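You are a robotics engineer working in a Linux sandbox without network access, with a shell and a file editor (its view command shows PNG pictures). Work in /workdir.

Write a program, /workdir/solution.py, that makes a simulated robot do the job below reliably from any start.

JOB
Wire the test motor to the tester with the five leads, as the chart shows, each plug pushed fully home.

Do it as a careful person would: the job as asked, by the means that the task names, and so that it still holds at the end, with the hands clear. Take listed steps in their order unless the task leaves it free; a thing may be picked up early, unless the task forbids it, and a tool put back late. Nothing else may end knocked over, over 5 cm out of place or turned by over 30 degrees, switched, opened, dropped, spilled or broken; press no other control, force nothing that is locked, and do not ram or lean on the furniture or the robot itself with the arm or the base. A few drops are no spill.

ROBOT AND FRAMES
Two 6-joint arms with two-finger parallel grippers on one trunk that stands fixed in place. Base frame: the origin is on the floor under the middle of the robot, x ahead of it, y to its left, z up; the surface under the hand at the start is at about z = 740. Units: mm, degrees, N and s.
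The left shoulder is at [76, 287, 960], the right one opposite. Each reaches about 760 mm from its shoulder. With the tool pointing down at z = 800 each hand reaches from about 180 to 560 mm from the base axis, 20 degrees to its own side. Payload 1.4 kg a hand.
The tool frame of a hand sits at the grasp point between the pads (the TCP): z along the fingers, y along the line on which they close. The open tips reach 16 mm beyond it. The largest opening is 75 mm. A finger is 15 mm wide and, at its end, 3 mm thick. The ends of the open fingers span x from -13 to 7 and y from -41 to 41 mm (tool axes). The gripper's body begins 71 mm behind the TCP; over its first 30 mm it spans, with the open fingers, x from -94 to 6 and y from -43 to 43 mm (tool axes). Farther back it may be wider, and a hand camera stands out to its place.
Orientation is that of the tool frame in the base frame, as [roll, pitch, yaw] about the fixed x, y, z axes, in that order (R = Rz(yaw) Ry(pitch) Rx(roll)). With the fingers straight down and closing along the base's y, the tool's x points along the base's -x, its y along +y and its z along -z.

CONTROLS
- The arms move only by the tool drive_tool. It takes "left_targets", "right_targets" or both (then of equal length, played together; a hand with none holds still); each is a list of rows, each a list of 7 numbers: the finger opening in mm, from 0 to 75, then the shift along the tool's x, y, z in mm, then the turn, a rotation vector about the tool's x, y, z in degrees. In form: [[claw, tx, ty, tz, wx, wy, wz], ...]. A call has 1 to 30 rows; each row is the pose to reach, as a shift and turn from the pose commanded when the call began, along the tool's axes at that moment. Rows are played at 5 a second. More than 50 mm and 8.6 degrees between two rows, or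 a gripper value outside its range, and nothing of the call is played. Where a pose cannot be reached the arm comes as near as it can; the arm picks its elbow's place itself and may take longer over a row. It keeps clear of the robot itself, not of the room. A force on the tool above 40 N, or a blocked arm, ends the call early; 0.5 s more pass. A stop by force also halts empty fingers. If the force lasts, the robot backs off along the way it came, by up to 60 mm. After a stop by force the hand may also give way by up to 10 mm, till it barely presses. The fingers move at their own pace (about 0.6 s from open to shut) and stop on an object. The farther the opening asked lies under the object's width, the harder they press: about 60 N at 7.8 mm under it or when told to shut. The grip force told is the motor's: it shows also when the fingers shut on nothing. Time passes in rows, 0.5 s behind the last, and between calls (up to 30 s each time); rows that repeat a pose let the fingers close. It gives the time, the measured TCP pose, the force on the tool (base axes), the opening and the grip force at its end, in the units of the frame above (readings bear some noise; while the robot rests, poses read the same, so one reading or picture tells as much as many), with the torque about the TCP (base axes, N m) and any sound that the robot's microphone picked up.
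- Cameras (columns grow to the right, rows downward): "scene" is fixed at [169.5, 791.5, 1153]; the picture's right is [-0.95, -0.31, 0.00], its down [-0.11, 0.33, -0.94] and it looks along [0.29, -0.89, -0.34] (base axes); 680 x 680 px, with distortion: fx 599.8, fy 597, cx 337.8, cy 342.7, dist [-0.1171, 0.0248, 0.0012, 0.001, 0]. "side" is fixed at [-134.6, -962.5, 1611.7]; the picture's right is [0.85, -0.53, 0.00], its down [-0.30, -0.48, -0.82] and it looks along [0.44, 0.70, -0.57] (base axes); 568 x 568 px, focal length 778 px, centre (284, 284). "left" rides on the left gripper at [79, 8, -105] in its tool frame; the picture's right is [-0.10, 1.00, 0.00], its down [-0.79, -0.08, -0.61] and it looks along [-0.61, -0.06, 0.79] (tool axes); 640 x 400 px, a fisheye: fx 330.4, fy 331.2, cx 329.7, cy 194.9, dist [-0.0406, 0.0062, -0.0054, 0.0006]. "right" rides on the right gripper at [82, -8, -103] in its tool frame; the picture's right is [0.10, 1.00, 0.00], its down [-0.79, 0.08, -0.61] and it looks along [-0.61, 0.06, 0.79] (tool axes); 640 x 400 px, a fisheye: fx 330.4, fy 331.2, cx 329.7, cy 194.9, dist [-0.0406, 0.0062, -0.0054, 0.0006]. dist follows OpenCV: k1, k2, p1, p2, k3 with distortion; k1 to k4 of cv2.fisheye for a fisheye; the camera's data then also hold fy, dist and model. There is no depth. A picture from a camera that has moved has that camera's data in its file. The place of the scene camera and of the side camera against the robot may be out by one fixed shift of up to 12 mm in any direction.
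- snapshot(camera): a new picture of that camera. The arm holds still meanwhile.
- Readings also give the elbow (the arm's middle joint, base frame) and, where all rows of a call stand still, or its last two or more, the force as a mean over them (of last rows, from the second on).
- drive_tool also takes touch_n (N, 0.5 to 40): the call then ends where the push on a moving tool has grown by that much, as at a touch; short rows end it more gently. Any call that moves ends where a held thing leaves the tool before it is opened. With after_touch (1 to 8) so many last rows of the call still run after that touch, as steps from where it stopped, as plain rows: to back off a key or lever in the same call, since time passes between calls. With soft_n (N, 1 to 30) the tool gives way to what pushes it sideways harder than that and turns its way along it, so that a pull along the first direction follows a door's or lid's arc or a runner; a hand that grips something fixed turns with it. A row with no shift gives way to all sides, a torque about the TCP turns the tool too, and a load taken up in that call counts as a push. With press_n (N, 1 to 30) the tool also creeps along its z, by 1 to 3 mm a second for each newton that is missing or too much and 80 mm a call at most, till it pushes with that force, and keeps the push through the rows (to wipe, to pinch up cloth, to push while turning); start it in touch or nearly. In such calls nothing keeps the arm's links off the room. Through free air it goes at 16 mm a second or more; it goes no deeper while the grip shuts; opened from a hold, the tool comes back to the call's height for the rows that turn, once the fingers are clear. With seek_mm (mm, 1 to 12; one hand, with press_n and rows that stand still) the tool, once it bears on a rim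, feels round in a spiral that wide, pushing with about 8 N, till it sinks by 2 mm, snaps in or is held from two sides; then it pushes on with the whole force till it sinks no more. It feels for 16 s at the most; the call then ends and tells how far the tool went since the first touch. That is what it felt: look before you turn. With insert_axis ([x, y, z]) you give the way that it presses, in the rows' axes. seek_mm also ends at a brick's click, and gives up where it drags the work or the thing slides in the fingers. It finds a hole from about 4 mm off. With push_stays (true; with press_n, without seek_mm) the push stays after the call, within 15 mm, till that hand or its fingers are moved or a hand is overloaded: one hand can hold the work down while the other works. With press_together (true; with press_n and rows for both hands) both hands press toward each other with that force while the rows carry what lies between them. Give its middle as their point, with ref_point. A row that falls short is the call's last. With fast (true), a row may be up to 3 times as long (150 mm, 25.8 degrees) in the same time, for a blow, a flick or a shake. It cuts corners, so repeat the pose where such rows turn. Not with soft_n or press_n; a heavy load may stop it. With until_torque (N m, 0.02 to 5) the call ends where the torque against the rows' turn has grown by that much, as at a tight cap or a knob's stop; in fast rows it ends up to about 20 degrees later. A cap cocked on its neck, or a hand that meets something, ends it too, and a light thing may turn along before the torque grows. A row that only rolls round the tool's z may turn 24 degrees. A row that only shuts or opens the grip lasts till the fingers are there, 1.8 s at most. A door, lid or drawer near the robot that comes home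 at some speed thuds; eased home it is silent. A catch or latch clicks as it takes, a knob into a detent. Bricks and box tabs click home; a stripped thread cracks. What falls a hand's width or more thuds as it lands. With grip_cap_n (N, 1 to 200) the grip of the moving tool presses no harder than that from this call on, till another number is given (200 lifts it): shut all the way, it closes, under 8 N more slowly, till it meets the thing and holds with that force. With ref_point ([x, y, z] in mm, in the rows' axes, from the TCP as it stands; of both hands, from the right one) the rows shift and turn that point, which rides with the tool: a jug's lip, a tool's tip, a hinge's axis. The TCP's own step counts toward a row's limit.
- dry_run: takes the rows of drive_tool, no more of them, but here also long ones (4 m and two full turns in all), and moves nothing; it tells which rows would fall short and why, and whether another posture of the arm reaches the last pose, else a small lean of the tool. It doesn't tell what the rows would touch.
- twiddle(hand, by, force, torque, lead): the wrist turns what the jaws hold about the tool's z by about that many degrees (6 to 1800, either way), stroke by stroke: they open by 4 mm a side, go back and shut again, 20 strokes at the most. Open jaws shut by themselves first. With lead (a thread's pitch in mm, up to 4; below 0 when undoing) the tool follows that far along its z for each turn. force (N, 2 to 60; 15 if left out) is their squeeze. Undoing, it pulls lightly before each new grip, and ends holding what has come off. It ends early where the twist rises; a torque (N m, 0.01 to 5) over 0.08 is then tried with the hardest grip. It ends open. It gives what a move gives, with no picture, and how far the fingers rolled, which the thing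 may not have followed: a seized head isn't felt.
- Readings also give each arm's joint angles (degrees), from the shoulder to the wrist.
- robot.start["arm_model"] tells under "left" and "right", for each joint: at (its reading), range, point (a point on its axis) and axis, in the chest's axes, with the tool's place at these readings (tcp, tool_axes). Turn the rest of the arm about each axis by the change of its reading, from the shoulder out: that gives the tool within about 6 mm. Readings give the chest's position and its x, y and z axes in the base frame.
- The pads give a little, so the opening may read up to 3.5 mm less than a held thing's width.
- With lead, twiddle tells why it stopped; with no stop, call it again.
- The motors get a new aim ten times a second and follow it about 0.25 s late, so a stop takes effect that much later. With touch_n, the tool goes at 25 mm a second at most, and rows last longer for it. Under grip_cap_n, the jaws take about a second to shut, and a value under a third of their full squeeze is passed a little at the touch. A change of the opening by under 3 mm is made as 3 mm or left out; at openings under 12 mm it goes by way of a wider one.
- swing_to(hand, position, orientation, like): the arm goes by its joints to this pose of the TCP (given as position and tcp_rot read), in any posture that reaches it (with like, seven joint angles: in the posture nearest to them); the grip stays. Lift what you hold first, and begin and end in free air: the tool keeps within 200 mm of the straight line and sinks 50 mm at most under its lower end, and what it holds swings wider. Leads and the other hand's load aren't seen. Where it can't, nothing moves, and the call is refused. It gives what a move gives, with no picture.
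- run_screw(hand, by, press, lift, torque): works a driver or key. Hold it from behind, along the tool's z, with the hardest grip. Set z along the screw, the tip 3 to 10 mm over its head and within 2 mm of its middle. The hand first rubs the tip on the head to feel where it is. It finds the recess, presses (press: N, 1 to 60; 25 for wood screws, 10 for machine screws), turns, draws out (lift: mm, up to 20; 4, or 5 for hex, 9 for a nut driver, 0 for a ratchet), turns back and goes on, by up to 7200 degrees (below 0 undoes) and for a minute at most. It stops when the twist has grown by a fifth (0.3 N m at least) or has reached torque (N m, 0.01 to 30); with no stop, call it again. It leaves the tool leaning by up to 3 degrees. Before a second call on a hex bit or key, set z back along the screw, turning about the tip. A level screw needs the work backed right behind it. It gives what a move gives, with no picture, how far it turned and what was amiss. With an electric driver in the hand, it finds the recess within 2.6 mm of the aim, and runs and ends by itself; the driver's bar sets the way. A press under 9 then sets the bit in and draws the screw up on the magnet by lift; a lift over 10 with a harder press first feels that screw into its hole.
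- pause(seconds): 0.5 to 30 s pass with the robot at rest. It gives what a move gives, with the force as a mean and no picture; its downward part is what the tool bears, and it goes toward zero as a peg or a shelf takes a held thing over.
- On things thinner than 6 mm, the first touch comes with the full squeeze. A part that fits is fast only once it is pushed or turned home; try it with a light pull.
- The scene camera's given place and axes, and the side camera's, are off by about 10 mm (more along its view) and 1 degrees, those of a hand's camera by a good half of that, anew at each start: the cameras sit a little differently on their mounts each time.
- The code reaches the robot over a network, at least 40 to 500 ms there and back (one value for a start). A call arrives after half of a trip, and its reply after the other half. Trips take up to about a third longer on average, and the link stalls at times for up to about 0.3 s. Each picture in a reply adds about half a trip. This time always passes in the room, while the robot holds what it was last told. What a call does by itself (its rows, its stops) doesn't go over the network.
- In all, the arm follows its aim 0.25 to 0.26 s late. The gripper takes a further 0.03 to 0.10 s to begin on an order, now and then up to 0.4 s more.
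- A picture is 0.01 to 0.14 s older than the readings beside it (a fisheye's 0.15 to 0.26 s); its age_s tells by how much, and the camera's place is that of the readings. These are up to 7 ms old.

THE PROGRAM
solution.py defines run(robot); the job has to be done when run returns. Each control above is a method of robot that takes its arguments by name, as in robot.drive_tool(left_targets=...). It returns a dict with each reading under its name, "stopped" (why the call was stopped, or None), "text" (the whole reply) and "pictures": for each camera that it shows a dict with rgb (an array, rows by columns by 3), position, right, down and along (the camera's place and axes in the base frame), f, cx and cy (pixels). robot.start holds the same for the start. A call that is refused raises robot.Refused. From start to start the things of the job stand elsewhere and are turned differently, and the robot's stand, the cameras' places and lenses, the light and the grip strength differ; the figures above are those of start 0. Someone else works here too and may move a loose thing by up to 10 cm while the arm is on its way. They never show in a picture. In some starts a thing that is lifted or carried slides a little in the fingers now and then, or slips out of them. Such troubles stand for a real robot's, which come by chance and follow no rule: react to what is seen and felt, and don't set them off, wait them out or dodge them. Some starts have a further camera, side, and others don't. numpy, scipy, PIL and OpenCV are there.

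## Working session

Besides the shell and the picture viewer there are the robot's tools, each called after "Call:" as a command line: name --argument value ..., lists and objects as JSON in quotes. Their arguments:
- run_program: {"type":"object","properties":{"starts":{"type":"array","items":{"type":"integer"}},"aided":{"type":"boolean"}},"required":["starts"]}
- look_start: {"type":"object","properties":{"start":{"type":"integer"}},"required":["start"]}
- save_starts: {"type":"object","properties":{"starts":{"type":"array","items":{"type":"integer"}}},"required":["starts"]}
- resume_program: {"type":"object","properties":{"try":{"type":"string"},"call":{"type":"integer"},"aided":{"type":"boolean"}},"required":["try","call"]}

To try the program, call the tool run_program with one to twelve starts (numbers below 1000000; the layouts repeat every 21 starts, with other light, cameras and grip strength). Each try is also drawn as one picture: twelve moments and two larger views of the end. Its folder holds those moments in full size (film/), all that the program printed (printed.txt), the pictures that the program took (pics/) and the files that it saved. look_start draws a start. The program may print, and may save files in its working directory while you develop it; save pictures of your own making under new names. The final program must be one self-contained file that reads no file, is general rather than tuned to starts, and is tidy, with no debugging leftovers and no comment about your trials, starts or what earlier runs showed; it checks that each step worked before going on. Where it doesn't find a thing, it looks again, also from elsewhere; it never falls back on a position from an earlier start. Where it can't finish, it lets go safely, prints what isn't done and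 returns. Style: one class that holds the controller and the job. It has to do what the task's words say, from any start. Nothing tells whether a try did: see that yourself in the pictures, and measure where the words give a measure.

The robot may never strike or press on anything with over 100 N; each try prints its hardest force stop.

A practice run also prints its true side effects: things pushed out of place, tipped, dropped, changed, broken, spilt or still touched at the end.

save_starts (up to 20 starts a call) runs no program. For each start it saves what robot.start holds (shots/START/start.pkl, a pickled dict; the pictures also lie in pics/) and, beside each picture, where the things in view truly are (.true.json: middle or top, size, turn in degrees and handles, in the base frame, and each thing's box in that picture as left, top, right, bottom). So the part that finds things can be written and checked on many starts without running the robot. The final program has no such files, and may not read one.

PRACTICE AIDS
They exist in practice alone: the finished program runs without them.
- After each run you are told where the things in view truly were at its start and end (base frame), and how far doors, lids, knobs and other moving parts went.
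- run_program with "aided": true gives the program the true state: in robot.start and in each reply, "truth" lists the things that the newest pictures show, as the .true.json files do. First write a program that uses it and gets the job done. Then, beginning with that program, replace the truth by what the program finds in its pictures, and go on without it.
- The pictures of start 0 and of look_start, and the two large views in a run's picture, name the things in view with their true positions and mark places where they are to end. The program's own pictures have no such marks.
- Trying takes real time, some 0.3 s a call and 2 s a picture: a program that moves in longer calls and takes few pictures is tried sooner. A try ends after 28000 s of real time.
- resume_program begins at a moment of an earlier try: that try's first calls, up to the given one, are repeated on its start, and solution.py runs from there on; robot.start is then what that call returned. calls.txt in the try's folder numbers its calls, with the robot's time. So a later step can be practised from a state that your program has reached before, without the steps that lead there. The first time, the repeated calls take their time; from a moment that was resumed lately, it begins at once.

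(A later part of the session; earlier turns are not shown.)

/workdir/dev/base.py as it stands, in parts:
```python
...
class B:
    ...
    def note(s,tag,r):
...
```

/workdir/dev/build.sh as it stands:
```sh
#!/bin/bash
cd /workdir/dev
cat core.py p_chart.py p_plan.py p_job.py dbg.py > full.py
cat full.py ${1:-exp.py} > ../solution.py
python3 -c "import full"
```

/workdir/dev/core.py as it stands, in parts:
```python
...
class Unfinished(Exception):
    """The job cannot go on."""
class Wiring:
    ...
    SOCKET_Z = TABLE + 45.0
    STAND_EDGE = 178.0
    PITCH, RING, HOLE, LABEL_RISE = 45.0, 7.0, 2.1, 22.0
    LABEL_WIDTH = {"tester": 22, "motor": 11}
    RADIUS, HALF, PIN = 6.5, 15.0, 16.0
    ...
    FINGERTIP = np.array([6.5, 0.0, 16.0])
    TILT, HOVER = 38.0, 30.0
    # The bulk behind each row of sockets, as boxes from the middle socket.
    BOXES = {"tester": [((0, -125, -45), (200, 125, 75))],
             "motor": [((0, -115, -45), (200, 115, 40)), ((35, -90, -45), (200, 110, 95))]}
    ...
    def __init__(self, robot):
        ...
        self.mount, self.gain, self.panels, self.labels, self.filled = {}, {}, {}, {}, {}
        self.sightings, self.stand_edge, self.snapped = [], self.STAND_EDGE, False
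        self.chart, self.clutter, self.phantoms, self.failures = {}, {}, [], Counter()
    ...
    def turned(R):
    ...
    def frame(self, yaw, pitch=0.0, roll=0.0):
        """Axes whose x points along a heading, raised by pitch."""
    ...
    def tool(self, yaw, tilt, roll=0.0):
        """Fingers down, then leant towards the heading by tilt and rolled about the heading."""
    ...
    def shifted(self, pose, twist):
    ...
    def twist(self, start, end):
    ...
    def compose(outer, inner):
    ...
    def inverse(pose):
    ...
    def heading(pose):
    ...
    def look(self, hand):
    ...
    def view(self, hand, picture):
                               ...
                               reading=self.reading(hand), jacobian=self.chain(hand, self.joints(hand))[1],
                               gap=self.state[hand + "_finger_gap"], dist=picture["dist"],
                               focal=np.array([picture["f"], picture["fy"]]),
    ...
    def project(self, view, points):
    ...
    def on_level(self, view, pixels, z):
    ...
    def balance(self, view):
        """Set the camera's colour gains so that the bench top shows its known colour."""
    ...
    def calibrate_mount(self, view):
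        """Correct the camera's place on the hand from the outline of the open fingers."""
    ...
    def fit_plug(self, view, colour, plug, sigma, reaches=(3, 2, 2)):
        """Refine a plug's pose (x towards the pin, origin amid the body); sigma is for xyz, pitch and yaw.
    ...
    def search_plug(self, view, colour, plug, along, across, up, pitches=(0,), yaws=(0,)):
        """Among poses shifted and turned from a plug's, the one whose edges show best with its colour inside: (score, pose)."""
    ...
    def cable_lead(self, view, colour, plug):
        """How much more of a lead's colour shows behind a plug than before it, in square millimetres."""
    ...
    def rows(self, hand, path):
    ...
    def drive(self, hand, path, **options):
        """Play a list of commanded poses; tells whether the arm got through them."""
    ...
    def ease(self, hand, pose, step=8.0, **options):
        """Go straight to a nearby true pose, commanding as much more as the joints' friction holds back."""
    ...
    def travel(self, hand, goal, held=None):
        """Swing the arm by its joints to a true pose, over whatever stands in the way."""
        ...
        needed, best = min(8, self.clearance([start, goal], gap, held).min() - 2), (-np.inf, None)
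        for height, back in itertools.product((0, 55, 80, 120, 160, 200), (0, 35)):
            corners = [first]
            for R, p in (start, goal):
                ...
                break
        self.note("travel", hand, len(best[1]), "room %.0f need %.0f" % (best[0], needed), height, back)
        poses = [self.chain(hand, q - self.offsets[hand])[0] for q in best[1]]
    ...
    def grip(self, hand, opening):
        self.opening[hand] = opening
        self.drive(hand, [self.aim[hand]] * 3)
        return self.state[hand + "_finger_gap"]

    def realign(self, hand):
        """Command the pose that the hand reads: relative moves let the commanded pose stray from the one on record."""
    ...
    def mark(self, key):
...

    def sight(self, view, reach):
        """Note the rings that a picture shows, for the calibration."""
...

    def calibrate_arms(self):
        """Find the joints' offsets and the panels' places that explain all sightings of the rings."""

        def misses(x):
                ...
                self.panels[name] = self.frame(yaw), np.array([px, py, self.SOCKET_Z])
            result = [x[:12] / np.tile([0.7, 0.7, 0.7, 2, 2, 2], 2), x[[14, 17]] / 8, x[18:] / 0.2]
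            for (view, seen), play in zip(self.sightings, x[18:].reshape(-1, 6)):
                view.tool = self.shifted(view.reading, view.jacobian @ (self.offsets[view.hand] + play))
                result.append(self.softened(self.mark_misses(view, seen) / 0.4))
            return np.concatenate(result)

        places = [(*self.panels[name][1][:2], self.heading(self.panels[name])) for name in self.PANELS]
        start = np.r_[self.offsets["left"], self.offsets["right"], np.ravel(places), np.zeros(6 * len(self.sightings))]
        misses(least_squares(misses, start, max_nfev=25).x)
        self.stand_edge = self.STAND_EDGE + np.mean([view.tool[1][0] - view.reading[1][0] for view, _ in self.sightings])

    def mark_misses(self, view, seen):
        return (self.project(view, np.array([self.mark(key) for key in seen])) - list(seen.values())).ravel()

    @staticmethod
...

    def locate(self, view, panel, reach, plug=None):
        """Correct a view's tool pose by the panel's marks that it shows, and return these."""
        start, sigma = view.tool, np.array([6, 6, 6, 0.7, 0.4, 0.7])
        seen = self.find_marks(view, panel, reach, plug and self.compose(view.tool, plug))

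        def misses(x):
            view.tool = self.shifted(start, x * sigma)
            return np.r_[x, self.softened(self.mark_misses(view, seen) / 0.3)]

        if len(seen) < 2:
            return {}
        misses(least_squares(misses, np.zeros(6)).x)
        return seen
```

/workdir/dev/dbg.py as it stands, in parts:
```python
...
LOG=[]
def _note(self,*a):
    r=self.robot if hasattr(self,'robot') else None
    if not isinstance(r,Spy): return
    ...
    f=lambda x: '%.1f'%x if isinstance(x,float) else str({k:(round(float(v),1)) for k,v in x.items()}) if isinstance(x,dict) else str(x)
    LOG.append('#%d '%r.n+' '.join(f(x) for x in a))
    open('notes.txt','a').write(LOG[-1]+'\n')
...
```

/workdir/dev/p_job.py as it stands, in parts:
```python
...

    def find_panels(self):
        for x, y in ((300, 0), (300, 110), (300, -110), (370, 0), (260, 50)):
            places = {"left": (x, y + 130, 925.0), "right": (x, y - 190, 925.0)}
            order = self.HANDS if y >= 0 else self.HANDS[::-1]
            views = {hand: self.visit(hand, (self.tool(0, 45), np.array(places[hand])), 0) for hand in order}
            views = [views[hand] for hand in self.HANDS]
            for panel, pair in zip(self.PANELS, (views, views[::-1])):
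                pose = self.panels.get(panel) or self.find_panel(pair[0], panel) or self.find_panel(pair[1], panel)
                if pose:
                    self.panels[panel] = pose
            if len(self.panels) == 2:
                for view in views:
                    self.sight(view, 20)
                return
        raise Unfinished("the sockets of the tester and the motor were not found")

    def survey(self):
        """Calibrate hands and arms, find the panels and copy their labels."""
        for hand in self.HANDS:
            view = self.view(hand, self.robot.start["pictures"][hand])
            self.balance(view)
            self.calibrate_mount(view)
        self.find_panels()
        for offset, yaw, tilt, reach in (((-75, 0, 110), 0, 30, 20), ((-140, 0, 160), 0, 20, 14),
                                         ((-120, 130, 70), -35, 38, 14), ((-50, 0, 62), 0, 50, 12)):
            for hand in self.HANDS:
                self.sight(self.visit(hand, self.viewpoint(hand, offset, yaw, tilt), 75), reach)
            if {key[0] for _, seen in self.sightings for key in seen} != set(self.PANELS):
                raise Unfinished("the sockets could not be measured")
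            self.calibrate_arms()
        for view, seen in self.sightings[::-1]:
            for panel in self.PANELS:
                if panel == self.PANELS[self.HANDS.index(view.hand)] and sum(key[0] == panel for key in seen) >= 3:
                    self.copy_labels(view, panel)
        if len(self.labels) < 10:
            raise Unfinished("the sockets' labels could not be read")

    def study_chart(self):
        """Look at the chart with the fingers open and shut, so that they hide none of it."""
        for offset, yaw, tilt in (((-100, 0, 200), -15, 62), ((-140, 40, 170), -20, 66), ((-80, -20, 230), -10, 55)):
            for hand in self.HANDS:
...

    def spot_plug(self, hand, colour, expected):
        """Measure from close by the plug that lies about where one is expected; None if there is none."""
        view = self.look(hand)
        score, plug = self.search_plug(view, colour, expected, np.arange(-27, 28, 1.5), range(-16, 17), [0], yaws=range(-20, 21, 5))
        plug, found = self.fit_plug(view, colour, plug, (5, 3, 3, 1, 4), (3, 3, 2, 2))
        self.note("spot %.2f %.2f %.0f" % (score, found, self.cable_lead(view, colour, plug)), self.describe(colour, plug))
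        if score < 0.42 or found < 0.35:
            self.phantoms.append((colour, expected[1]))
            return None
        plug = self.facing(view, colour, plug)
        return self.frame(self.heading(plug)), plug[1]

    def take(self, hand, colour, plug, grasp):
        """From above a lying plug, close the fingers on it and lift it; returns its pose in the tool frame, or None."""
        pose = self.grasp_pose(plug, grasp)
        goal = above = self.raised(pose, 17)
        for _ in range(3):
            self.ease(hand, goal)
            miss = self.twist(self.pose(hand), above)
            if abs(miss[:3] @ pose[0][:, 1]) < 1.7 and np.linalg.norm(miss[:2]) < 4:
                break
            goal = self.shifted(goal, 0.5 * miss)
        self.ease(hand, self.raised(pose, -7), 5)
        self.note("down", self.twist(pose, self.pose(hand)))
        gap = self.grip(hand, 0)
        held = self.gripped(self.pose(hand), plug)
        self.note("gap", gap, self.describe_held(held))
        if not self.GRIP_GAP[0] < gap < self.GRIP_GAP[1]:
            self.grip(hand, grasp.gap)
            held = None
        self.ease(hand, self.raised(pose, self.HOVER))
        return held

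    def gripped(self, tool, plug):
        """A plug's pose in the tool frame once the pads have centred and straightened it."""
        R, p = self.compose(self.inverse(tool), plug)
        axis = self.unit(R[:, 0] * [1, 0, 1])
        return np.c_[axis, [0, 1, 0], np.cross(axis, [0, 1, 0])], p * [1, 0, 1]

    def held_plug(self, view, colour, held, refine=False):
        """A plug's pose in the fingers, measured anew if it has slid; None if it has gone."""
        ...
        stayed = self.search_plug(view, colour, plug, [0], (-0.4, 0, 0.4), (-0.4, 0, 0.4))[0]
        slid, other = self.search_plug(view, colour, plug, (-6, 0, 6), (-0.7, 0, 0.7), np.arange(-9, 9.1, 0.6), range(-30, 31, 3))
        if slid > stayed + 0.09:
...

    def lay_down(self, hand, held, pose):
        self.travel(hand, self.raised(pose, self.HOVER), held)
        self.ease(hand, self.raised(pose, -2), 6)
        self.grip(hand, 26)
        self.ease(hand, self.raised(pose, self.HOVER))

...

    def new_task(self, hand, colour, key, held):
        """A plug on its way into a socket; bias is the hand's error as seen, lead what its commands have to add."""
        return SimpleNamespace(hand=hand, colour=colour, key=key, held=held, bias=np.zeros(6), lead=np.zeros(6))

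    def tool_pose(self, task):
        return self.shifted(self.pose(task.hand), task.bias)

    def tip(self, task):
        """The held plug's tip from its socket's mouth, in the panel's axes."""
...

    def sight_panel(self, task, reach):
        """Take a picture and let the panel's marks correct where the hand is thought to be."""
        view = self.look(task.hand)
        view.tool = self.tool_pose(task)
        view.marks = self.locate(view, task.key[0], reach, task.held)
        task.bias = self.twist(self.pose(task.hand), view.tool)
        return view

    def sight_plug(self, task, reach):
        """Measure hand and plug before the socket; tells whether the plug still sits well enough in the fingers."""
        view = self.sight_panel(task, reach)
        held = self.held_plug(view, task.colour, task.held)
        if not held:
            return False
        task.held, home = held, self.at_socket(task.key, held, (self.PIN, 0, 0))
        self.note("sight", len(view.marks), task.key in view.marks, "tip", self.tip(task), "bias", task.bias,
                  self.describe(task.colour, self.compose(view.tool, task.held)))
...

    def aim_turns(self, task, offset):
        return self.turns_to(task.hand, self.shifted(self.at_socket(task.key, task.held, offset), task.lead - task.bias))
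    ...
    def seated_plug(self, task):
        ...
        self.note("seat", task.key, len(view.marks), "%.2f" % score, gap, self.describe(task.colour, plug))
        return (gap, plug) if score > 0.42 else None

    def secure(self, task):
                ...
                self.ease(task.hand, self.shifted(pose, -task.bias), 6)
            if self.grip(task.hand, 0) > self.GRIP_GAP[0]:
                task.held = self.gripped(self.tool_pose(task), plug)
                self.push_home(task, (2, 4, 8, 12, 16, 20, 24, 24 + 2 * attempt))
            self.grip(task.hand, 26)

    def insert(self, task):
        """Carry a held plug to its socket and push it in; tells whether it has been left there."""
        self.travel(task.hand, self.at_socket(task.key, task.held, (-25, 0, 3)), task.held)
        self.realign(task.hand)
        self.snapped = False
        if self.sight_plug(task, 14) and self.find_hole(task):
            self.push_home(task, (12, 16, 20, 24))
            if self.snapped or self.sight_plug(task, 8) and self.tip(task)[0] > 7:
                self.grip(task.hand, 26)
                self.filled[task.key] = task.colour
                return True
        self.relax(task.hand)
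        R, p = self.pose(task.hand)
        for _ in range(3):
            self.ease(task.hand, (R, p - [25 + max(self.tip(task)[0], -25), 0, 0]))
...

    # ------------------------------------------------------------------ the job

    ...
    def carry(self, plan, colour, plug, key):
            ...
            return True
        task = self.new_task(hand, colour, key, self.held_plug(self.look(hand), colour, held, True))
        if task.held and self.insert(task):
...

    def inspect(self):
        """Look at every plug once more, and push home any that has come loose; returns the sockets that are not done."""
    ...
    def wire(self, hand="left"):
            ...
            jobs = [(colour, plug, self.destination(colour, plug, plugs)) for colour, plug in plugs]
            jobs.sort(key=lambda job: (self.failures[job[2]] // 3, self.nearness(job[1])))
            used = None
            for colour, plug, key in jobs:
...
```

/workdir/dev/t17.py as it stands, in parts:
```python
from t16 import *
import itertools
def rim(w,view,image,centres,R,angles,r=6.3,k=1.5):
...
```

```bash
cd /workdir/runs; for r in 024_start14 024_start2; do grep -m1 edge $r/notes.txt; done; cd ../dev; python3 zoom.py 024_start14 4 0.7 640 400 320 200 2 4 6 8 10 12 14 16 18 20 78 316 2>&1 | tail -1; grep -c . ../runs/024_start14/calls.txt; sed -n 1,26p ../runs/024_start14/calls.txt | awk '{printf "%s:%s ",$1,substr($4,1,4)}'
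```

```text
#20 [8, 10, 8, 5, 5, 5, 5, 7, 5, 8] ['5.2', '4.6', '5.1', '0.6', '0.5', '0.6', '1.7', '1.2', '1.5', '1.9'] [556.5  49.8] [ 539.2 -235.5] -0.5 -2.1 edge 191
#20 [5, 4, 8, 10, 9, 9, 7, 8, 9, 7] ['0.1', '0.3', '0.3', '0.3', '0.3', '0.5', '0.3', '0.3', '0.3', '0.4'] [439.5 -11.6] [ 442.3 -284. ] 0.7 0.6 edge 186
1096
1:driv 2:snap 3:driv 4:snap 5:driv 6:snap 7:driv 8:snap 9:driv 10:snap 11:driv 12:snap 13:driv 14:snap 15:driv 16:snap 17:driv 18:snap 19:driv 20:snap 21:driv 22:snap 23:driv 24:snap 25:driv 26:snap 
```

View /workdir/view/a.png

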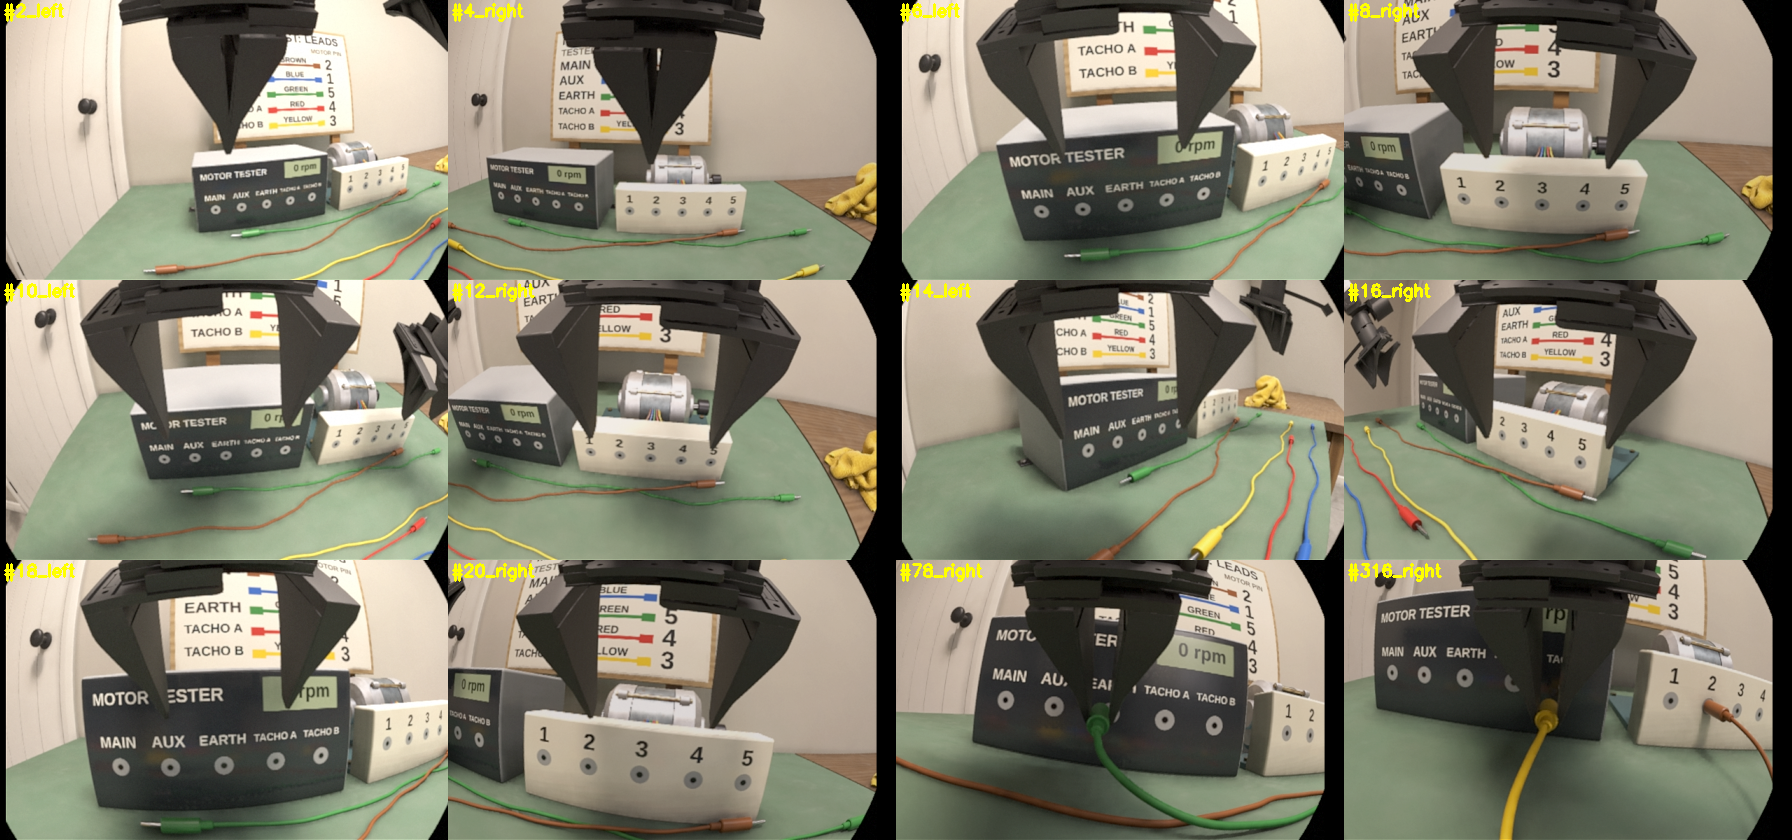

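```bash
cd /workdir/dev; ls ../runs | tail -8; python3 - <<'EOF'
import re
s=open('core.py').read()
old=s[s.index('    def sight(self, view, reach):'):s.index('    def calibrate_arms(self):')]
new='''    def sight(self, view, panels, reach, least):
        """Note with a picture the rings that it shows of some panels, for the calibration."""
        for panel in panels:
            rings = self.find_marks(view, panel, reach)
            view.marks = {key: pixel for key, pixel in view.marks.items() if key[0] != panel}
            view.marks.update(rings if len(rings) >= least else {})

'''
s=s.replace(old,new)
s=s.replace('''    def calibrate_arms(self):
        """Find the joints' offsets and the panels' places that explain all sightings of the rings."""
''','''    def calibrate_arms(self, views):
        """Find the joints' offsets and the panels' places that explain all sightings of the rings."""
''')
s=s.replace('''            for (view, seen), play in zip(self.sightings, x[18:].reshape(-1, 6)):
                view.tool = self.shifted(view.reading, view.jacobian @ (self.offsets[view.hand] + play))
                result.append(self.softened(self.mark_misses(view, seen) / 0.4))
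''','''            for view, play in zip(views, x[18:].reshape(-1, 6)):
                view.tool = self.shifted(view.reading, view.jacobian @ (self.offsets[view.hand] + play))
                result.append(self.softened(self.mark_misses(view) / 0.4))
''')
s=s.replace("np.zeros(6 * len(self.sightings))]","np.zeros(6 * len(views))]")
s=s.replace("for view, _ in self.sightings])","for view in views])")
s=s.replace('''    def mark_misses(self, view, seen):
        return (self.project(view, np.array([self.mark(key) for key in seen])) - list(seen.values())).ravel()
''','''    def mark_misses(self, view):
        points = np.reshape([self.mark(key) for key in view.marks], (-1, 3))
        return self.project(view, points).ravel() - np.ravel(list(view.marks.values()))
''')
old=s[s.index('    def locate(self, view, panel, reach, plug=None):'):]
new='''    def locate(self, view, panel, reach, plug=None):
        """Correct a view's tool pose by the panel's marks that it shows; tells whether there were enough of them."""
        start, sigma = view.tool, np.array([6, 6, 6, 0.7, 0.4, 0.7])
        view.marks = self.find_marks(view, panel, reach, plug and self.compose(view.tool, plug))

        def misses(x):
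            view.tool = self.shifted(start, x * sigma)
            return np.r_[x, self.softened(self.mark_misses(view) / 0.3)]

        if len(view.marks) >= 3:
            misses(least_squares(misses, np.zeros(6)).x)
        return len(view.marks) >= 3
'''
s=s.replace(old,new)
s=s.replace("self.sightings, self.stand_edge, self.snapped = [], self.STAND_EDGE, False","self.biases, self.stand_edge, self.snapped = {}, self.STAND_EDGE, False")
s=s.replace('''gap=self.state[hand + "_finger_gap"], dist=picture["dist"],''','''gap=self.state[hand + "_finger_gap"], dist=picture["dist"], marks={},''')
open('core.py','w').write(s)

s=open('p_job.py').read()
old=s[s.index('    def find_panels(self):'):s.index('    def study_chart(self):')]
new='''    def find_panels(self):
        """Find both rows of sockets roughly; returns the pictures that showed them."""
        shown = []
        for x, y in ((300, 0), (300, 110), (300, -110), (370, 0), (260, 50)):
            places = {"left": (x, y + 130, 925.0), "right": (x, y - 190, 925.0)}
            order = self.HANDS if y >= 0 else self.HANDS[::-1]
            views = {hand: self.visit(hand, (self.tool(0, 45), np.array(places[hand])), 0) for hand in order}
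            for panel, hand in zip(self.PANELS * 2, self.HANDS + self.HANDS[::-1]):
                pose = panel not in self.panels and self.find_panel(views[hand], panel)
                if pose:
                    self.panels[panel] = pose
                    self.sight(views[hand], [panel], 20, 3)
            shown += views.values()
            if len(self.panels) == 2:
                return shown
        raise Unfinished("the sockets of the tester and the motor were not found")

    def survey(self):
        """Calibrate hands and arms, find the panels and copy their labels."""
        for hand in self.HANDS:
            view = self.view(hand, self.robot.start["pictures"][hand])
            self.balance(view)
            self.calibrate_mount(view)
        views = self.find_panels()
        for offset, yaw, tilt, reach in (((-75, 0, 110), 0, 30, 30), ((-140, 0, 160), 0, 20, 18),
                                         ((-120, 130, 70), -35, 38, 18), ((-50, 0, 62), 0, 50, 14)):
            for hand, panel in zip(self.HANDS, self.PANELS):
                views.append(self.visit(hand, self.viewpoint(hand, offset, yaw, tilt), 75))
                self.sight(views[-1], [panel], reach, 3)
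            self.calibrate_arms(views)
        for reach, least in ((30, 5), (8, 3)):
            for view in views:
                self.sight(view, self.PANELS, reach, least)
            self.calibrate_arms(views)
        for view in views[::-1]:
            panel = self.PANELS[self.HANDS.index(view.hand)]
            if sum(key[0] == panel for key in view.marks) >= 3:
                self.copy_labels(view, panel)
        self.note("survey", [len(v.marks) for v in views], ["%.1f" % np.abs(self.mark_misses(v)).max(initial=0) for v in views],
                  *[(p[1][:2], round(self.heading(p), 1)) for p in self.panels.values()], self.stand_edge)
        if len(self.labels) < 10:
            raise Unfinished("the sockets could not be measured")

'''
s=s.replace(old,new)
open('p_job.py','w').write(s)
s=open('exp.py').read()
s=re.sub(r"        w.note\(\[len.*\n","",s); open('exp.py','w').write(s)
EOF
bash build.sh; cat > t18.py <<'EOF'
# offline survey on recorded views
from off import *
import time
for run in sys.argv[1:]:
    w,V=views(run,'full'); V=[v for v in V if v.n<=40]; it=iter(V)
    w.note=lambda *a: print(run,*a)
    def visit(hand,pose,gap):
        v=next(it); assert v.hand==hand; v.tool=w.shifted(v.reading,v.jacobian@w.offsets[hand]); return v
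    w.visit=visit; w.balance=lambda v:0; w.calibrate_mount=lambda v:0; t=time.time()
    w.survey(); print('   %.1fs'%(time.time()-t),w.offsets)
EOF
python3 t18.py 024_start0 024_start14 024_start2 021
```

```text
020_start5
020_start6
021_start0
022_start0
023_start0
024_start0
024_start14
024_start2
024_start0 survey [10, 10, 10, 10, 10, 10, 9, 9, 9, 8] ['0.2', '0.1', '0.3', '0.2', '0.3', '0.2', '0.3', '0.2', '0.3', '0.3'] (array([520.7,  85. ]), np.float64(-0.0)) (array([ 520.4, -186.9]), np.float64(-0.0)) 168.80114918343548
   5.5s {'left': array([ 0.6, -0.5,  0.3,  2.5,  2.4,  3.2]), 'right': array([-0.8, -0.1,  0. ,  3.1, -1.9, -1.9])}
024_start14 survey [10, 10, 10, 10, 10, 10, 10, 9, 10, 8] ['0.2', '0.2', '0.2', '0.3', '0.3', '0.2', '0.5', '0.2', '0.3', '0.2'] (array([541.8,  32.2]), np.float64(-0.4)) (array([ 539.4, -239.8]), np.float64(-0.4)) 185.11856717909745
   5.6s {'left': array([ 0.3, -0.6,  0.1, -2.5,  0.2, -2.9]), 'right': array([-1. , -0.1, -0.5, -0.9, -0.8,  1.8])}
024_start2 survey [5, 5, 5, 5, 5, 5, 4, 5, 5, 3] ['0.0', '0.2', '0.1', '0.2', '0.1', '0.1', '0.1', '0.2', '0.1', '0.2'] (array([436., -16.]), np.float64(-0.3)) (array([ -2674.9, -17704.7]), np.float64(-0.0)) 182.3682204781734Traceback (most recent call last):
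  File "/workdir/dev/t18.py", line 10, in <module>
    w.survey(); print('   %.1fs'%(time.time()-t),w.offsets)
    ~~~~~~~~^^
  File "/workdir/dev/full.py", line 926, in survey
    raise Unfinished("the sockets could not be measured")
full.Unfinished: the sockets could not be measured
```

```bash
cd /workdir/dev; cat > t19.py <<'EOF'
from off import *
w,V=views(sys.argv[1],'full'); V=[v for v in V if v.n<=40]; it=iter(V)
w.note=lambda *a: print(*a)
def visit(hand,pose,gap):
    v=next(it); assert v.hand==hand; v.tool=w.shifted(v.reading,v.jacobian@w.offsets[hand]); return v
w.visit=visit; w.balance=lambda v:0; w.calibrate_mount=lambda v:0
c=w.calibrate_arms
def cal(views):
    print([(v.n,sorted(k[0][0]+str(k[1]) for k in v.marks)) for v in views[-4:]],{k:p[1] for k,p in w.panels.items()}); c(views)
w.calibrate_arms=cal
try: w.survey()
except Exception as e: print(e)
EOF
python3 t19.py 024_start2 | cut -c1-400 | head -3;  python3 zoom.py 024_start2 4 0.7 640 400 320 200 2 4 6 8 
```

```text
[(2, ['t0', 't1', 't2', 't3', 't4']), (4, ['m0', 'm1', 'm2', 'm3']), (6, ['t0', 't1', 't2', 't3', 't4']), (8, ['m0', 'm1', 'm2', 'm3', 'm4'])] {'tester': array([418.3, -13.2, 779.4]), 'motor': array([ 434.7, -296.3,  781.4])}
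[(6, ['t0', 't1', 't2', 't3', 't4']), (8, ['m0', 'm1', 'm2', 'm3', 'm4']), (10, ['t0', 't1', 't2', 't3', 't4']), (12, ['m0', 'm1', 'm2', 'm3'])] {'tester': array([435.3, -19.7, 785. ]), 'motor': array([ 440.3, -283.7,  785. ])}
[(10, ['t0', 't1', 't2', 't3', 't4']), (12, ['m0', 'm1', 'm2', 'm3']), (14, ['t0', 't1', 't2', 't3']), (16, ['m1', 'm2', 'm3'])] {'tester': array([435.1, -17.8, 785. ]), 'motor': array([ 440.7, -282.8,  785. ])}
```

View /workdir/view/a.png

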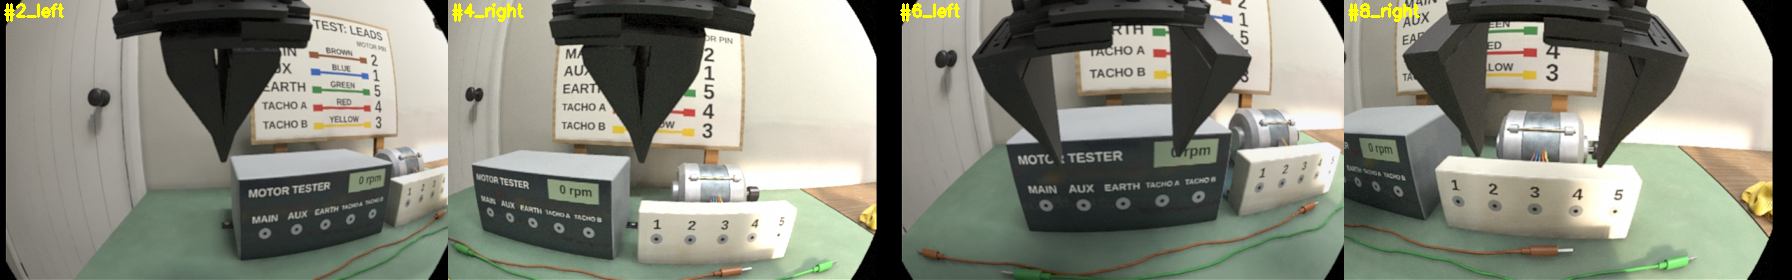

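```bash
cd /workdir/dev; python3 - <<'EOF'
s=open('p_job.py').read()
old=s[s.index('        for reach, least in ((30, 5), (8, 3)):'):s.index('        for view in views[::-1]:')]
new='''        for view in views:
            self.sight(view, [self.PANELS[view.hand == "left"]], 30, 5)
        self.calibrate_arms(views)
        for view in views:
            self.sight(view, self.PANELS, 8, 3)
        self.calibrate_arms(views)
'''
s=s.replace(old,new)

# taking
old=s[s.index('    def spot_plug(self'):s.index('    def gripped(self')]
new='''    def spot_plug(self, hand, colour, expected):
        """Measure from close by the plug that lies about where one is expected; None if there is none."""
        view = self.look(hand)
        score, plug = self.search_plug(view, colour, expected, np.arange(-27, 28, 1.5), range(-16, 17), [0], yaws=range(-20, 21, 5))
        plug, found = self.fit_plug(view, colour, plug, (5, 3, 3, 1, 4), (3, 3, 2, 2))
        self.note("spot %.2f %.2f %.0f" % (score, found, self.cable_lead(view, colour, plug)), self.describe(colour, plug))
        if score < 0.42 or found < 0.35:
            self.phantoms.append((colour, expected[1]))
            return None
        plug = self.facing(view, colour, plug)
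        return self.frame(self.heading(plug)), self.on_level(view, self.project(view, plug[1]), self.LYING_Z)

    def approach(self, hand, pose):
        """Bring the hand to a pose closely enough for the fingers to come down on both sides of a plug."""
        goal = pose
        for _ in range(3):
            self.ease(hand, goal)
            miss = self.twist(self.pose(hand), pose)
            if abs(miss[:3] @ pose[0][:, 1]) < 1.7 and np.linalg.norm(miss[:2]) < 4:
                break
            goal = self.shifted(goal, 0.5 * miss)

    def touch_down(self, hand, pose):
        """Lower the hand till the bench bears it; tells how far above the pose that is."""
        for height in np.arange(1.5, -13, -3):
            self.ease(hand, self.raised(pose, height), 5)
            if self.state[hand + "_wrist_force"][2] > 2.5:
                break
        self.note("down", height, self.twist(pose, self.pose(hand)), self.state[hand + "_wrist_force"])
        return self.pose(hand)[1][2] - pose[1][2]

    def take(self, hand, colour, plug, grasp):
        """From above a plug just spotted, close the fingers on it and lift it; returns its pose in the tool frame, or None."""
        ray = plug[1] - self.compose(self.pose(hand), self.mount[hand])[1]
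        pose = self.grasp_pose(plug, grasp)
        self.approach(hand, self.raised(pose, 17))
        sunk = min(self.touch_down(hand, pose) - self.TOUCH, 1)
        plug = plug[0], plug[1] + ray * sunk / ray[2]
        if abs(sunk / ray[2]) * np.linalg.norm(ray[:2]) > 4:
            self.ease(hand, self.raised(pose, sunk + 8))
            pose = self.grasp_pose(plug, grasp)
            self.approach(hand, self.raised(pose, 8))
            self.touch_down(hand, pose)
        gap = self.grip(hand, 0)
        held = self.gripped(self.pose(hand), plug)
        self.note("gap", gap, self.describe_held(held))
        if not self.GRIP_GAP[0] < gap < self.GRIP_GAP[1]:
            self.grip(hand, grasp.gap)
            held = None
        self.ease(hand, self.raised(pose, self.HOVER))
        return held

'''
s=s.replace(old,new)
s=s.replace('''        self.ease(hand, self.raised(pose, -2), 6)
        self.grip(hand, 26)
''','''        self.ease(hand, self.raised(pose, 6), 6)
        self.touch_down(hand, pose)
        self.grip(hand, 26)
''')
s=s.replace("range(-30, 31, 3))","range(-8, 21, 2))")

old=s[s.index('    def new_task(self'):s.index('    def tool_pose(self')]
new='''    def new_task(self, hand, colour, key, held):
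        """A plug on its way into a socket; bias is the hand's error as seen, lead what its commands have to add."""
        known = [place for place in self.biases if place[0] == hand]
        nearest = min(known, key=lambda place: np.linalg.norm(self.socket(*place[1]) - self.socket(*key)), default=None)
        bias = self.biases.get(nearest, np.zeros(6))
        return SimpleNamespace(hand=hand, colour=colour, key=key, held=held, bias=bias, lead=np.zeros(6))

'''
s=s.replace(old,new)
old=s[s.index('    def sight_panel(self'):s.index('    def sight_plug(self')]
new='''    def sight_panel(self, task, reach):
        """Take a picture and let the panel's marks correct where the hand is thought to be."""
        view = self.look(task.hand)
        view.tool = self.tool_pose(task)
        if any(self.locate(view, task.key[0], wider, task.held) for wider in (reach, 20)):
            self.locate(view, task.key[0], 5, task.held)
            task.bias = self.biases[task.hand, task.key] = self.twist(self.pose(task.hand), view.tool)
        return view

'''
s=s.replace(old,new)
open('p_job.py','w').write(s)

s=open('core.py').read()
s=s.replace("    TILT, HOVER = 38.0, 30.0\n","    TILT, HOVER = 38.0, 30.0\n    TOUCH = 2.5  # how far above a grasp pose the hand reads when the bench bears it\n")
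s=s.replace("x[[14, 17]] / 8, x[18:] / 0.2]","(x - start)[12:18] / 50, x[[14, 17]] / 8, x[18:] / 0.2]")
open('core.py','w').write(s)
EOF
bash build.sh; python3 t18.py 024_start2 021 | cut -c1-260; cat > t20.py <<'EOF'
from t16 import *
rng=np.random.default_rng(0); w.note=lambda *a:None
held=None; rows=[]; det=[]
for e in D:
    v=prep(e); colour=e[2]
    if e[3]==1:
        F,p=w.ready(); held=(F,p+F@[0,0,-1.5]); plug=w.compose(v.tool,held)
        plug=w.search_plug(v,colour,plug,[0],(-.7,0,.7),np.arange(-4,4.1,.5))[1]
        plug=w.fit_plug(v,colour,plug,(2.5,.7,1.5,.6,1.5))[0]; held=w.compose(w.inverse(v.tool),plug)
    if held is None: continue
    plug=w.compose(v.tool,held)
    st=w.search_plug(v,colour,plug,[0],(-.4,0,.4),(-.4,0,.4))[0]
    sl,o=w.search_plug(v,colour,plug,(-6,0,6),(-.7,0,.7),np.arange(-9,9.1,.6),range(-8,21,2))
    d=w.twist(plug,o); rows.append((sl-st,e[0][-2:]+'#%d'%e[1],colour,e[3],st,*(plug[0].T@d[:3]),-(plug[0].T@d[3:])[1],e[6]))
    for dz,dp in((2,0),(-2,0),(0,6),(0,-6),(1.5,8)):
        q=(plug[0]@w.frame(0,dp),plug[1]+dz*plug[0][:,2]); det.append(sl-w.search_plug(v,colour,q,[0],(-.4,0,.4),(-.4,0,.4))[0])
print(np.percentile([r[0] for r in rows],[50,90,95,99,100]),np.percentile([r[4] for r in rows],[0,5,50]))
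print(np.percentile(np.reshape(det,(-1,5)),[10,50],axis=0))
for r in sorted(rows)[::-1][:12]: print('%.2f'%r[0],*r[1:4],np.array(r[4:]))
EOF
python3 - <<'EOF'
import re
s=open('/workdir/dev/t20.py').read().replace("from t16 import *","from t16 import *\nnp.set_printoptions(precision=2)")
open('/workdir/dev/t20.py','w').write(s)
EOF
python3 t20.py
```

```text
024_start2 survey [8, 9, 9, 9, 9, 9, 7, 8, 9, 7] ['0.2', '0.3', '0.3', '0.3', '0.3', '0.5', '0.3', '0.3', '0.3', '0.4'] (array([439.2, -11.6]), np.float64(0.8)) (array([ 442.4, -284. ]), np.float64(0.7)) 185.67313861257293
   4.9s {'left': array([-0.8, -0.1,  0. , -0.5,  1.1,  2.2]), 'right': array([-0.4, -0.3, -0.6, -1.3, -1.5,  0.5])}
021 survey [10, 10, 10, 10, 10, 10, 9, 9, 9, 8] ['0.2', '0.1', '0.3', '0.3', '0.3', '0.2', '0.3', '0.2', '0.3', '0.3'] (array([520.7,  85. ]), np.float64(0.0)) (array([ 520.6, -186.9]), np.float64(0.0)) 168.8613022521498
   5.1s {'left': array([ 0.6, -0.4,  0.3,  2.5,  2.4,  3.3]), 'right': array([-0.8, -0. ,  0. ,  3. , -1.9, -2. ])}
[0.01 0.04 0.08 0.15 0.17] [0.35 0.51 0.62]
[[0.1  0.06 0.04 0.08 0.08]
 [0.16 0.12 0.1  0.13 0.13]]
0.17 t2#808 blue 2 [  0.53   6.    -0.     2.4   -8.   -12.04]
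0.16 t2#805 blue 1 [  0.51   6.    -0.     2.4   -8.   -12.99]
0.15 t2#1162 blue 3 [ 0.56 -6.   -0.7   0.6  -8.   -7.22]
0.14 t0#801 yellow 1 [ 0.61  6.   -0.7  -4.8  -8.   -0.68]
0.14 t2#1378 brown 1 [ 0.49  6.    0.7   0.6  -6.   -9.84]
0.13 t0#844 yellow 2 [ 0.42 -0.   -0.7  -1.8  12.   -1.01]
0.12 14#731 green 1 [ 0.47  6.   -0.7  -5.4  -8.    2.79]
0.12 t2#1381 brown 2 [ 0.46 -0.    0.    2.4  -8.   -9.63]
0.12 14#709 green 1 [ 0.48  6.   -0.7  -5.4  -8.   -0.14]
0.11 t2#1383 brown 3 [  0.47  -6.    -0.     4.2   -8.   -10.38]
0.09 14#97 green 1 [ 0.45  6.   -0.7  -4.2  -8.    0.03]
0.08 14#901 green 2 [ 0.56 -0.    0.    2.4   8.    4.57]
```

```bash
cd /workdir/dev; python3 - <<'EOF'
s=open('p_job.py').read()
old=s[s.index('    def held_plug(self'):s.index('    def lay_down(self')]
new='''    def follow_plug(self, view, task, refine=False):
        """Measure the plug in the fingers anew if it has slid; tells whether it still sits well enough for its socket."""
        colour, plug = task.colour, self.compose(view.tool, task.held)
        if refine:
            plug = self.search_plug(view, colour, plug, [0], (-0.7, 0, 0.7), np.arange(-4, 4.1, 0.5))[1]
            plug = self.fit_plug(view, colour, plug, (2.5, 0.7, 1.5, 0.6, 1.5))[0]
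        stayed = self.search_plug(view, colour, plug, [0], (-0.4, 0, 0.4), (-0.4, 0, 0.4))[0]
        slid, other = self.search_plug(view, colour, plug, (-6, 0, 6), (-0.7, 0, 0.7), np.arange(-9, 9.1, 0.6), range(-8, 21, 2))
        if slid > stayed + 0.09 + 0.01 * self.failures[task.key]:
            plug = self.fit_plug(view, colour, other, (3, 0.7, 1.5, 2, 1.5))[0]
        task.held = self.compose(self.inverse(view.tool), plug)
        self.note("held %.2f %.2f" % (stayed, slid), self.describe_held(task.held)) if refine or slid > stayed + 0.07 else 0
        R, p = self.compose(self.inverse(self.ready()), task.held)
        room = self.clearance([self.at_socket(task.key, task.held, (self.PIN, 0, 0))], 12)[0]
        return self.holding(task.hand) and slid > 0.33 and abs(self.turned(R)[1]) < 5.5 and p[2] > -4.8 and room > -4

    def holding(self, hand):
        return self.GRIP_GAP[0] < self.state[hand + "_finger_gap"] < self.GRIP_GAP[1]

'''
s=s.replace(old,new)
s=s.replace('''        gap = self.grip(hand, 0)
        held = self.gripped(self.pose(hand), plug)
        self.note("gap", gap, self.describe_held(held))
        if not self.GRIP_GAP[0] < gap < self.GRIP_GAP[1]:
''','''        self.grip(hand, 0)
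        held = self.gripped(self.pose(hand), plug)
        self.note("gap", self.state[hand + "_finger_gap"], self.describe_held(held))
        if not self.holding(hand):
''')
old=s[s.index('    def sight_plug(self'):s.index('    def aim_turns(self')]
new='''    def sight_plug(self, task, reach):
        """Measure hand and plug before the socket; tells whether the plug still sits well enough in the fingers."""
        view = self.sight_panel(task, reach)
        self.note("sight", len(view.marks), task.key in view.marks, "tip", self.tip(task), "bias", task.bias,
                  self.describe(task.colour, self.compose(view.tool, task.held)))
        return self.follow_plug(view, task)

'''
s=s.replace(old,new)
s=s.replace("        return (gap, plug) if score > 0.42 else None\n","        return (gap * (len(view.marks) >= 3), plug) if score > 0.42 else None\n")
s=s.replace('''            if self.grip(task.hand, 0) > self.GRIP_GAP[0]:
''','''            self.grip(task.hand, 0)
            if self.holding(task.hand):
''')
old=s[s.index('    def insert(self'):s.index('    # ------------------------------------------------------------------ the job')]
new='''    def insert(self, task):
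        """Carry a held plug to its socket and push it in; tells whether it went in."""
        self.travel(task.hand, self.at_socket(task.key, task.held, (-25, 0, 3)), task.held)
        self.realign(task.hand)
        self.snapped = False
        if self.sight_plug(task, 12) and self.find_hole(task):
            self.push_home(task, (12, 16, 20, 24))
            if self.snapped or self.tip(task)[0] > 7:
                return True
        R, p = self.pose(task.hand)
        self.ease(task.hand, (R, p - [28 + max(self.tip(task)[0], -28), 0, 0]))
        return self.tip(task)[0] > 5

'''
s=s.replace(old,new)
old=s[s.index('        task = self.new_task(hand, colour, key, self.held_plug('):s.index('    def inspect(self')]
new='''        task = self.new_task(hand, colour, key, held)
        if self.follow_plug(self.look(hand), task, True) and self.insert(task):
            self.relax(hand)
            self.grip(hand, 26)
            self.filled[key] = colour
            self.secure(task)
        elif self.state[hand + "_finger_gap"] > 2:
            self.lay_down(hand, held, self.grasp_pose(plug, grasp))
        return key in self.filled

'''
s=s.replace(old,new)
s=s.replace('''            jobs.sort(key=lambda job: (self.failures[job[2]] // 3, self.nearness(job[1])))
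''','''            jobs.sort(key=lambda job: (self.failures[job[2]] // 3, job[1][1][0] > self.front() - self.BRINK, self.nearness(job[1])))
''')
s=s.replace('''        self.note("held %.2f %.2f" % (stayed, slid), self.describe_held(task.held)) if refine or slid > stayed + 0.07 else 0
''','''        self.note("held %.2f %.2f" % (stayed, slid), self.describe_held(task.held), only=refine or slid > stayed + 0.07)
''')
open('p_job.py','w').write(s)
s=open('core.py').read()
s=s.replace("    STAND_EDGE = 178.0\n","    STAND_EDGE = 178.0\n    BRINK = 228.0  # plugs this far before the sockets lie close to the bench's edge\n")
s=s.replace('''        for height, back in itertools.product((0, 55, 80, 120, 160, 200), (0, 35)):
''','''        far = np.linalg.norm((goal[1] - start[1])[:2]) > 40 or np.linalg.norm(self.twist(start, goal)[3:]) > 30
        for height, back in itertools.product((0, 85, 120, 160, 200)[far:], (0, 35)):
''').replace("(0, 85, 120, 160, 200)[far:]","(0, 85, 120, 160, 200)[int(far):]")
s=s.replace('''        self.drive(hand, [self.aim[hand]] * 3)
        return self.state[hand + "_finger_gap"]
''','''        self.drive(hand, [self.aim[hand]] * 3)
''')
s=s.replace('''self.note("travel", hand, len(best[1]), "room %.0f need %.0f" % (best[0], needed), height, back)''','''self.note("travel", hand, len(best[1]), "room %.0f need %.0f" % (best[0], needed), height, back, only=best[0] < needed)''')
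open('core.py','w').write(s)
s=open('dbg.py').read()
s=s.replace("def _note(self,*a):\n","def _note(self,*a,only=True):\n    if not only: return\n")
s=s.replace("""    LOG.append('#%d '%r.n+' '.join(f(x) for x in a))""","""    import re
    LOG.append(re.sub(r' +',' ',re.sub(r"np.float64|array|'[a-z]+': |stopped in |; the commanded.*|\\(the readings.*|[',]",'','#%d '%r.n+' '.join(f(x) for x in a))))""")
open('dbg.py','w').write(s)
EOF
grep -n "held_plug\|sightings" *.py | grep -v "^full\|^t\|^an\|^ba" | cut -c1-120; bash build.sh
```

```text
core.py:611:        """Find the joints' offsets and the panels' places that explain all sightings of the rings."""
dbg.py:18:        d = {k: v for k, v in s.w.__dict__.items() if k not in ('robot', 'sightings') and not callable(v)}
dbg.py:23:        w = Wiring.__new__(Wiring); w.__dict__.update(d); w.robot = s; w.sightings = []; s.w = w; s.n = n
e_push.py:14:    w=Wiring.__new__(Wiring); w.__dict__.update(d); w.robot=robot; robot.w=w; robot.n=49; w.sightings=[]
off.py:51:    w=W.__new__(W); w.__dict__.update(dd); w.sightings=[]; return w,extra
rerun.py:26:    dd,extra=pickle.loads(ck[n0]); w=m.Wiring.__new__(m.Wiring); w.__dict__.update(dd); w.sightings=[]; w.ro
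rerun.py:36:    dd={k:v for k,v in w.__dict__.items() if k not in('robot','sightings') and not callable(v)}
```

Call:
run_program --starts '[2,14]' --aided true

```text
start 2: the program ran to its end; ended at 1343 s after 798 calls; force stops 0; side effects: none; picture: runs/025_start2/film.png
truly, at the start (base frame, mm): brown lead middle [378.0, -31.0, 742.0]; brown plug middle [352.0, 242.0, 746.0], turned -19.0 degrees; brown plug middle [403.0, -304.0, 746.0], turned -32.0 degrees; blue lead middle [192.0, -171.0, 742.0]; blue plug middle [179.0, 103.0, 746.0], turned -9.0 degrees; blue plug middle [205.0, -445.0, 746.0], turned -148.0 degrees; green lead middle [364.0, -182.0, 742.0]; green plug middle [353.0, 92.0, 746.0], turned -6.0 degrees; green plug middle [375.0, -456.0, 746.0], turned -160.0 degrees; red lead middle [250.0, -74.0, 743.0]; red plug middle [258.0, 199.0, 746.0], turned -178.0 degrees; red plug middle [201.0, -338.0, 750.0], turned -37.0 degrees; yellow lead middle [264.0, -164.0, 743.0]; yellow plug middle [288.0, 107.0, 746.0], turned -7.0 degrees; yellow plug middle [246.0, -435.0, 746.0], turned -19.0 degrees
truly, at the end (base frame, mm): brown lead middle [302.0, -71.0, 757.0]; brown plug middle [419.0, 75.0, 785.0], turned -25.0 degrees; brown plug middle [419.0, -242.0, 785.0], turned -75.0 degrees; blue lead middle [192.0, -137.0, 744.0]; blue plug middle [178.0, 26.0, 749.0], turned 139.0 degrees; blue plug middle [419.0, -197.0, 785.0], turned 109.0 degrees; green lead middle [319.0, -185.0, 757.0]; green plug middle [419.0, -15.0, 785.0], turned -92.0 degrees; green plug middle [419.0, -377.0, 785.0], turned 102.0 degrees; red lead middle [311.0, -156.0, 760.0]; red plug middle [419.0, -60.0, 785.0], turned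 89.0 degrees; red plug middle [419.0, -332.0, 785.0], turned 90.0 degrees; yellow lead middle [243.0, -218.0, 750.0]; yellow plug middle [419.0, -105.0, 785.0], turned -85.0 degrees; yellow plug middle [245.0, -444.0, 747.0], turned -166.0 degrees; yellow t-shirt middle [425.0, -786.0, 775.0], its own corners (two of the hem, then the upper outer ends) [[430.0, -706.0, 742.0], [448.0, -782.0, 741.0], [327.0, -803.0, 741.0], [498.0, -726.0, 743.0]], the middle of its top edge [372.0, -878.0, 742.0], 17% lying open
undone [('motor', 2), ('tester', 1)] {('motor', 0): 0, ('motor', 3): 0, ('tester', 1): 8, ('tester', 4): 1, ('tester', 0): 6, ('motor', 2): 5}
8 filled

start 14: the program ran to its end; ended at 1023 s after 569 calls; force stops 9, the hardest at 45 N; side effects: none; picture: runs/025_start14/film.png
truly, at the start (base frame, mm): brown lead middle [462.0, -63.0, 743.0]; brown plug middle [414.0, 206.0, 746.0], turned -1.0 degrees; brown plug middle [522.0, -330.0, 746.0], turned -177.0 degrees; blue lead middle [292.0, -169.0, 742.0]; blue plug middle [282.0, 105.0, 746.0], turned -12.0 degrees; blue plug middle [302.0, -442.0, 746.0], turned -162.0 degrees; green lead middle [495.0, -198.0, 742.0]; green plug middle [499.0, 76.0, 746.0], turned -7.0 degrees; green plug middle [491.0, -472.0, 746.0], turned -165.0 degrees; red lead middle [319.0, 21.0, 742.0]; red plug middle [286.0, 293.0, 746.0], turned -37.0 degrees; red plug middle [352.0, -251.0, 746.0], turned -137.0 degrees; yellow lead middle [371.0, -144.0, 742.0]; yellow plug middle [368.0, 130.0, 746.0], turned -162.0 degrees; yellow plug middle [373.0, -418.0, 746.0], turned -11.0 degrees
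truly, at the end (base frame, mm): brown lead middle [400.0, -33.0, 759.0]; brown plug middle [519.0, 125.0, 785.0], turned 87.0 degrees; brown plug middle [519.0, -192.0, 785.0], turned -71.0 degrees; blue lead middle [406.0, -56.0, 762.0]; blue plug middle [510.0, 81.0, 784.0], turned 88.0 degrees; blue plug middle [519.0, -147.0, 785.0], turned -88.0 degrees; green lead middle [445.0, -173.0, 750.0]; green plug middle [520.0, 70.0, 746.0], turned 174.0 degrees; green plug middle [519.0, -327.0, 785.0], turned -93.0 degrees; red lead middle [387.0, -155.0, 760.0]; red plug middle [519.0, -10.0, 785.0], turned 91.0 degrees; red plug middle [519.0, -282.0, 785.0], turned 81.0 degrees; yellow lead middle [381.0, -137.0, 757.0]; yellow plug middle [519.0, -55.0, 785.0], turned -103.0 degrees; yellow plug middle [519.0, -237.0, 785.0], turned 89.0 degrees; yellow t-shirt middle [525.0, -736.0, 775.0], its own corners (two of the hem, then the upper outer ends) [[530.0, -656.0, 742.0], [548.0, -732.0, 741.0], [427.0, -753.0, 741.0], [598.0, -676.0, 743.0]], the middle of its top edge [472.0, -828.0, 742.0], 17% lying open
undone [('tester', 2), ('tester', 1)] {('tester', 3): 3, ('motor', 1): 0, ('tester', 0): 0, ('tester', 2): 7}
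8 filled
```

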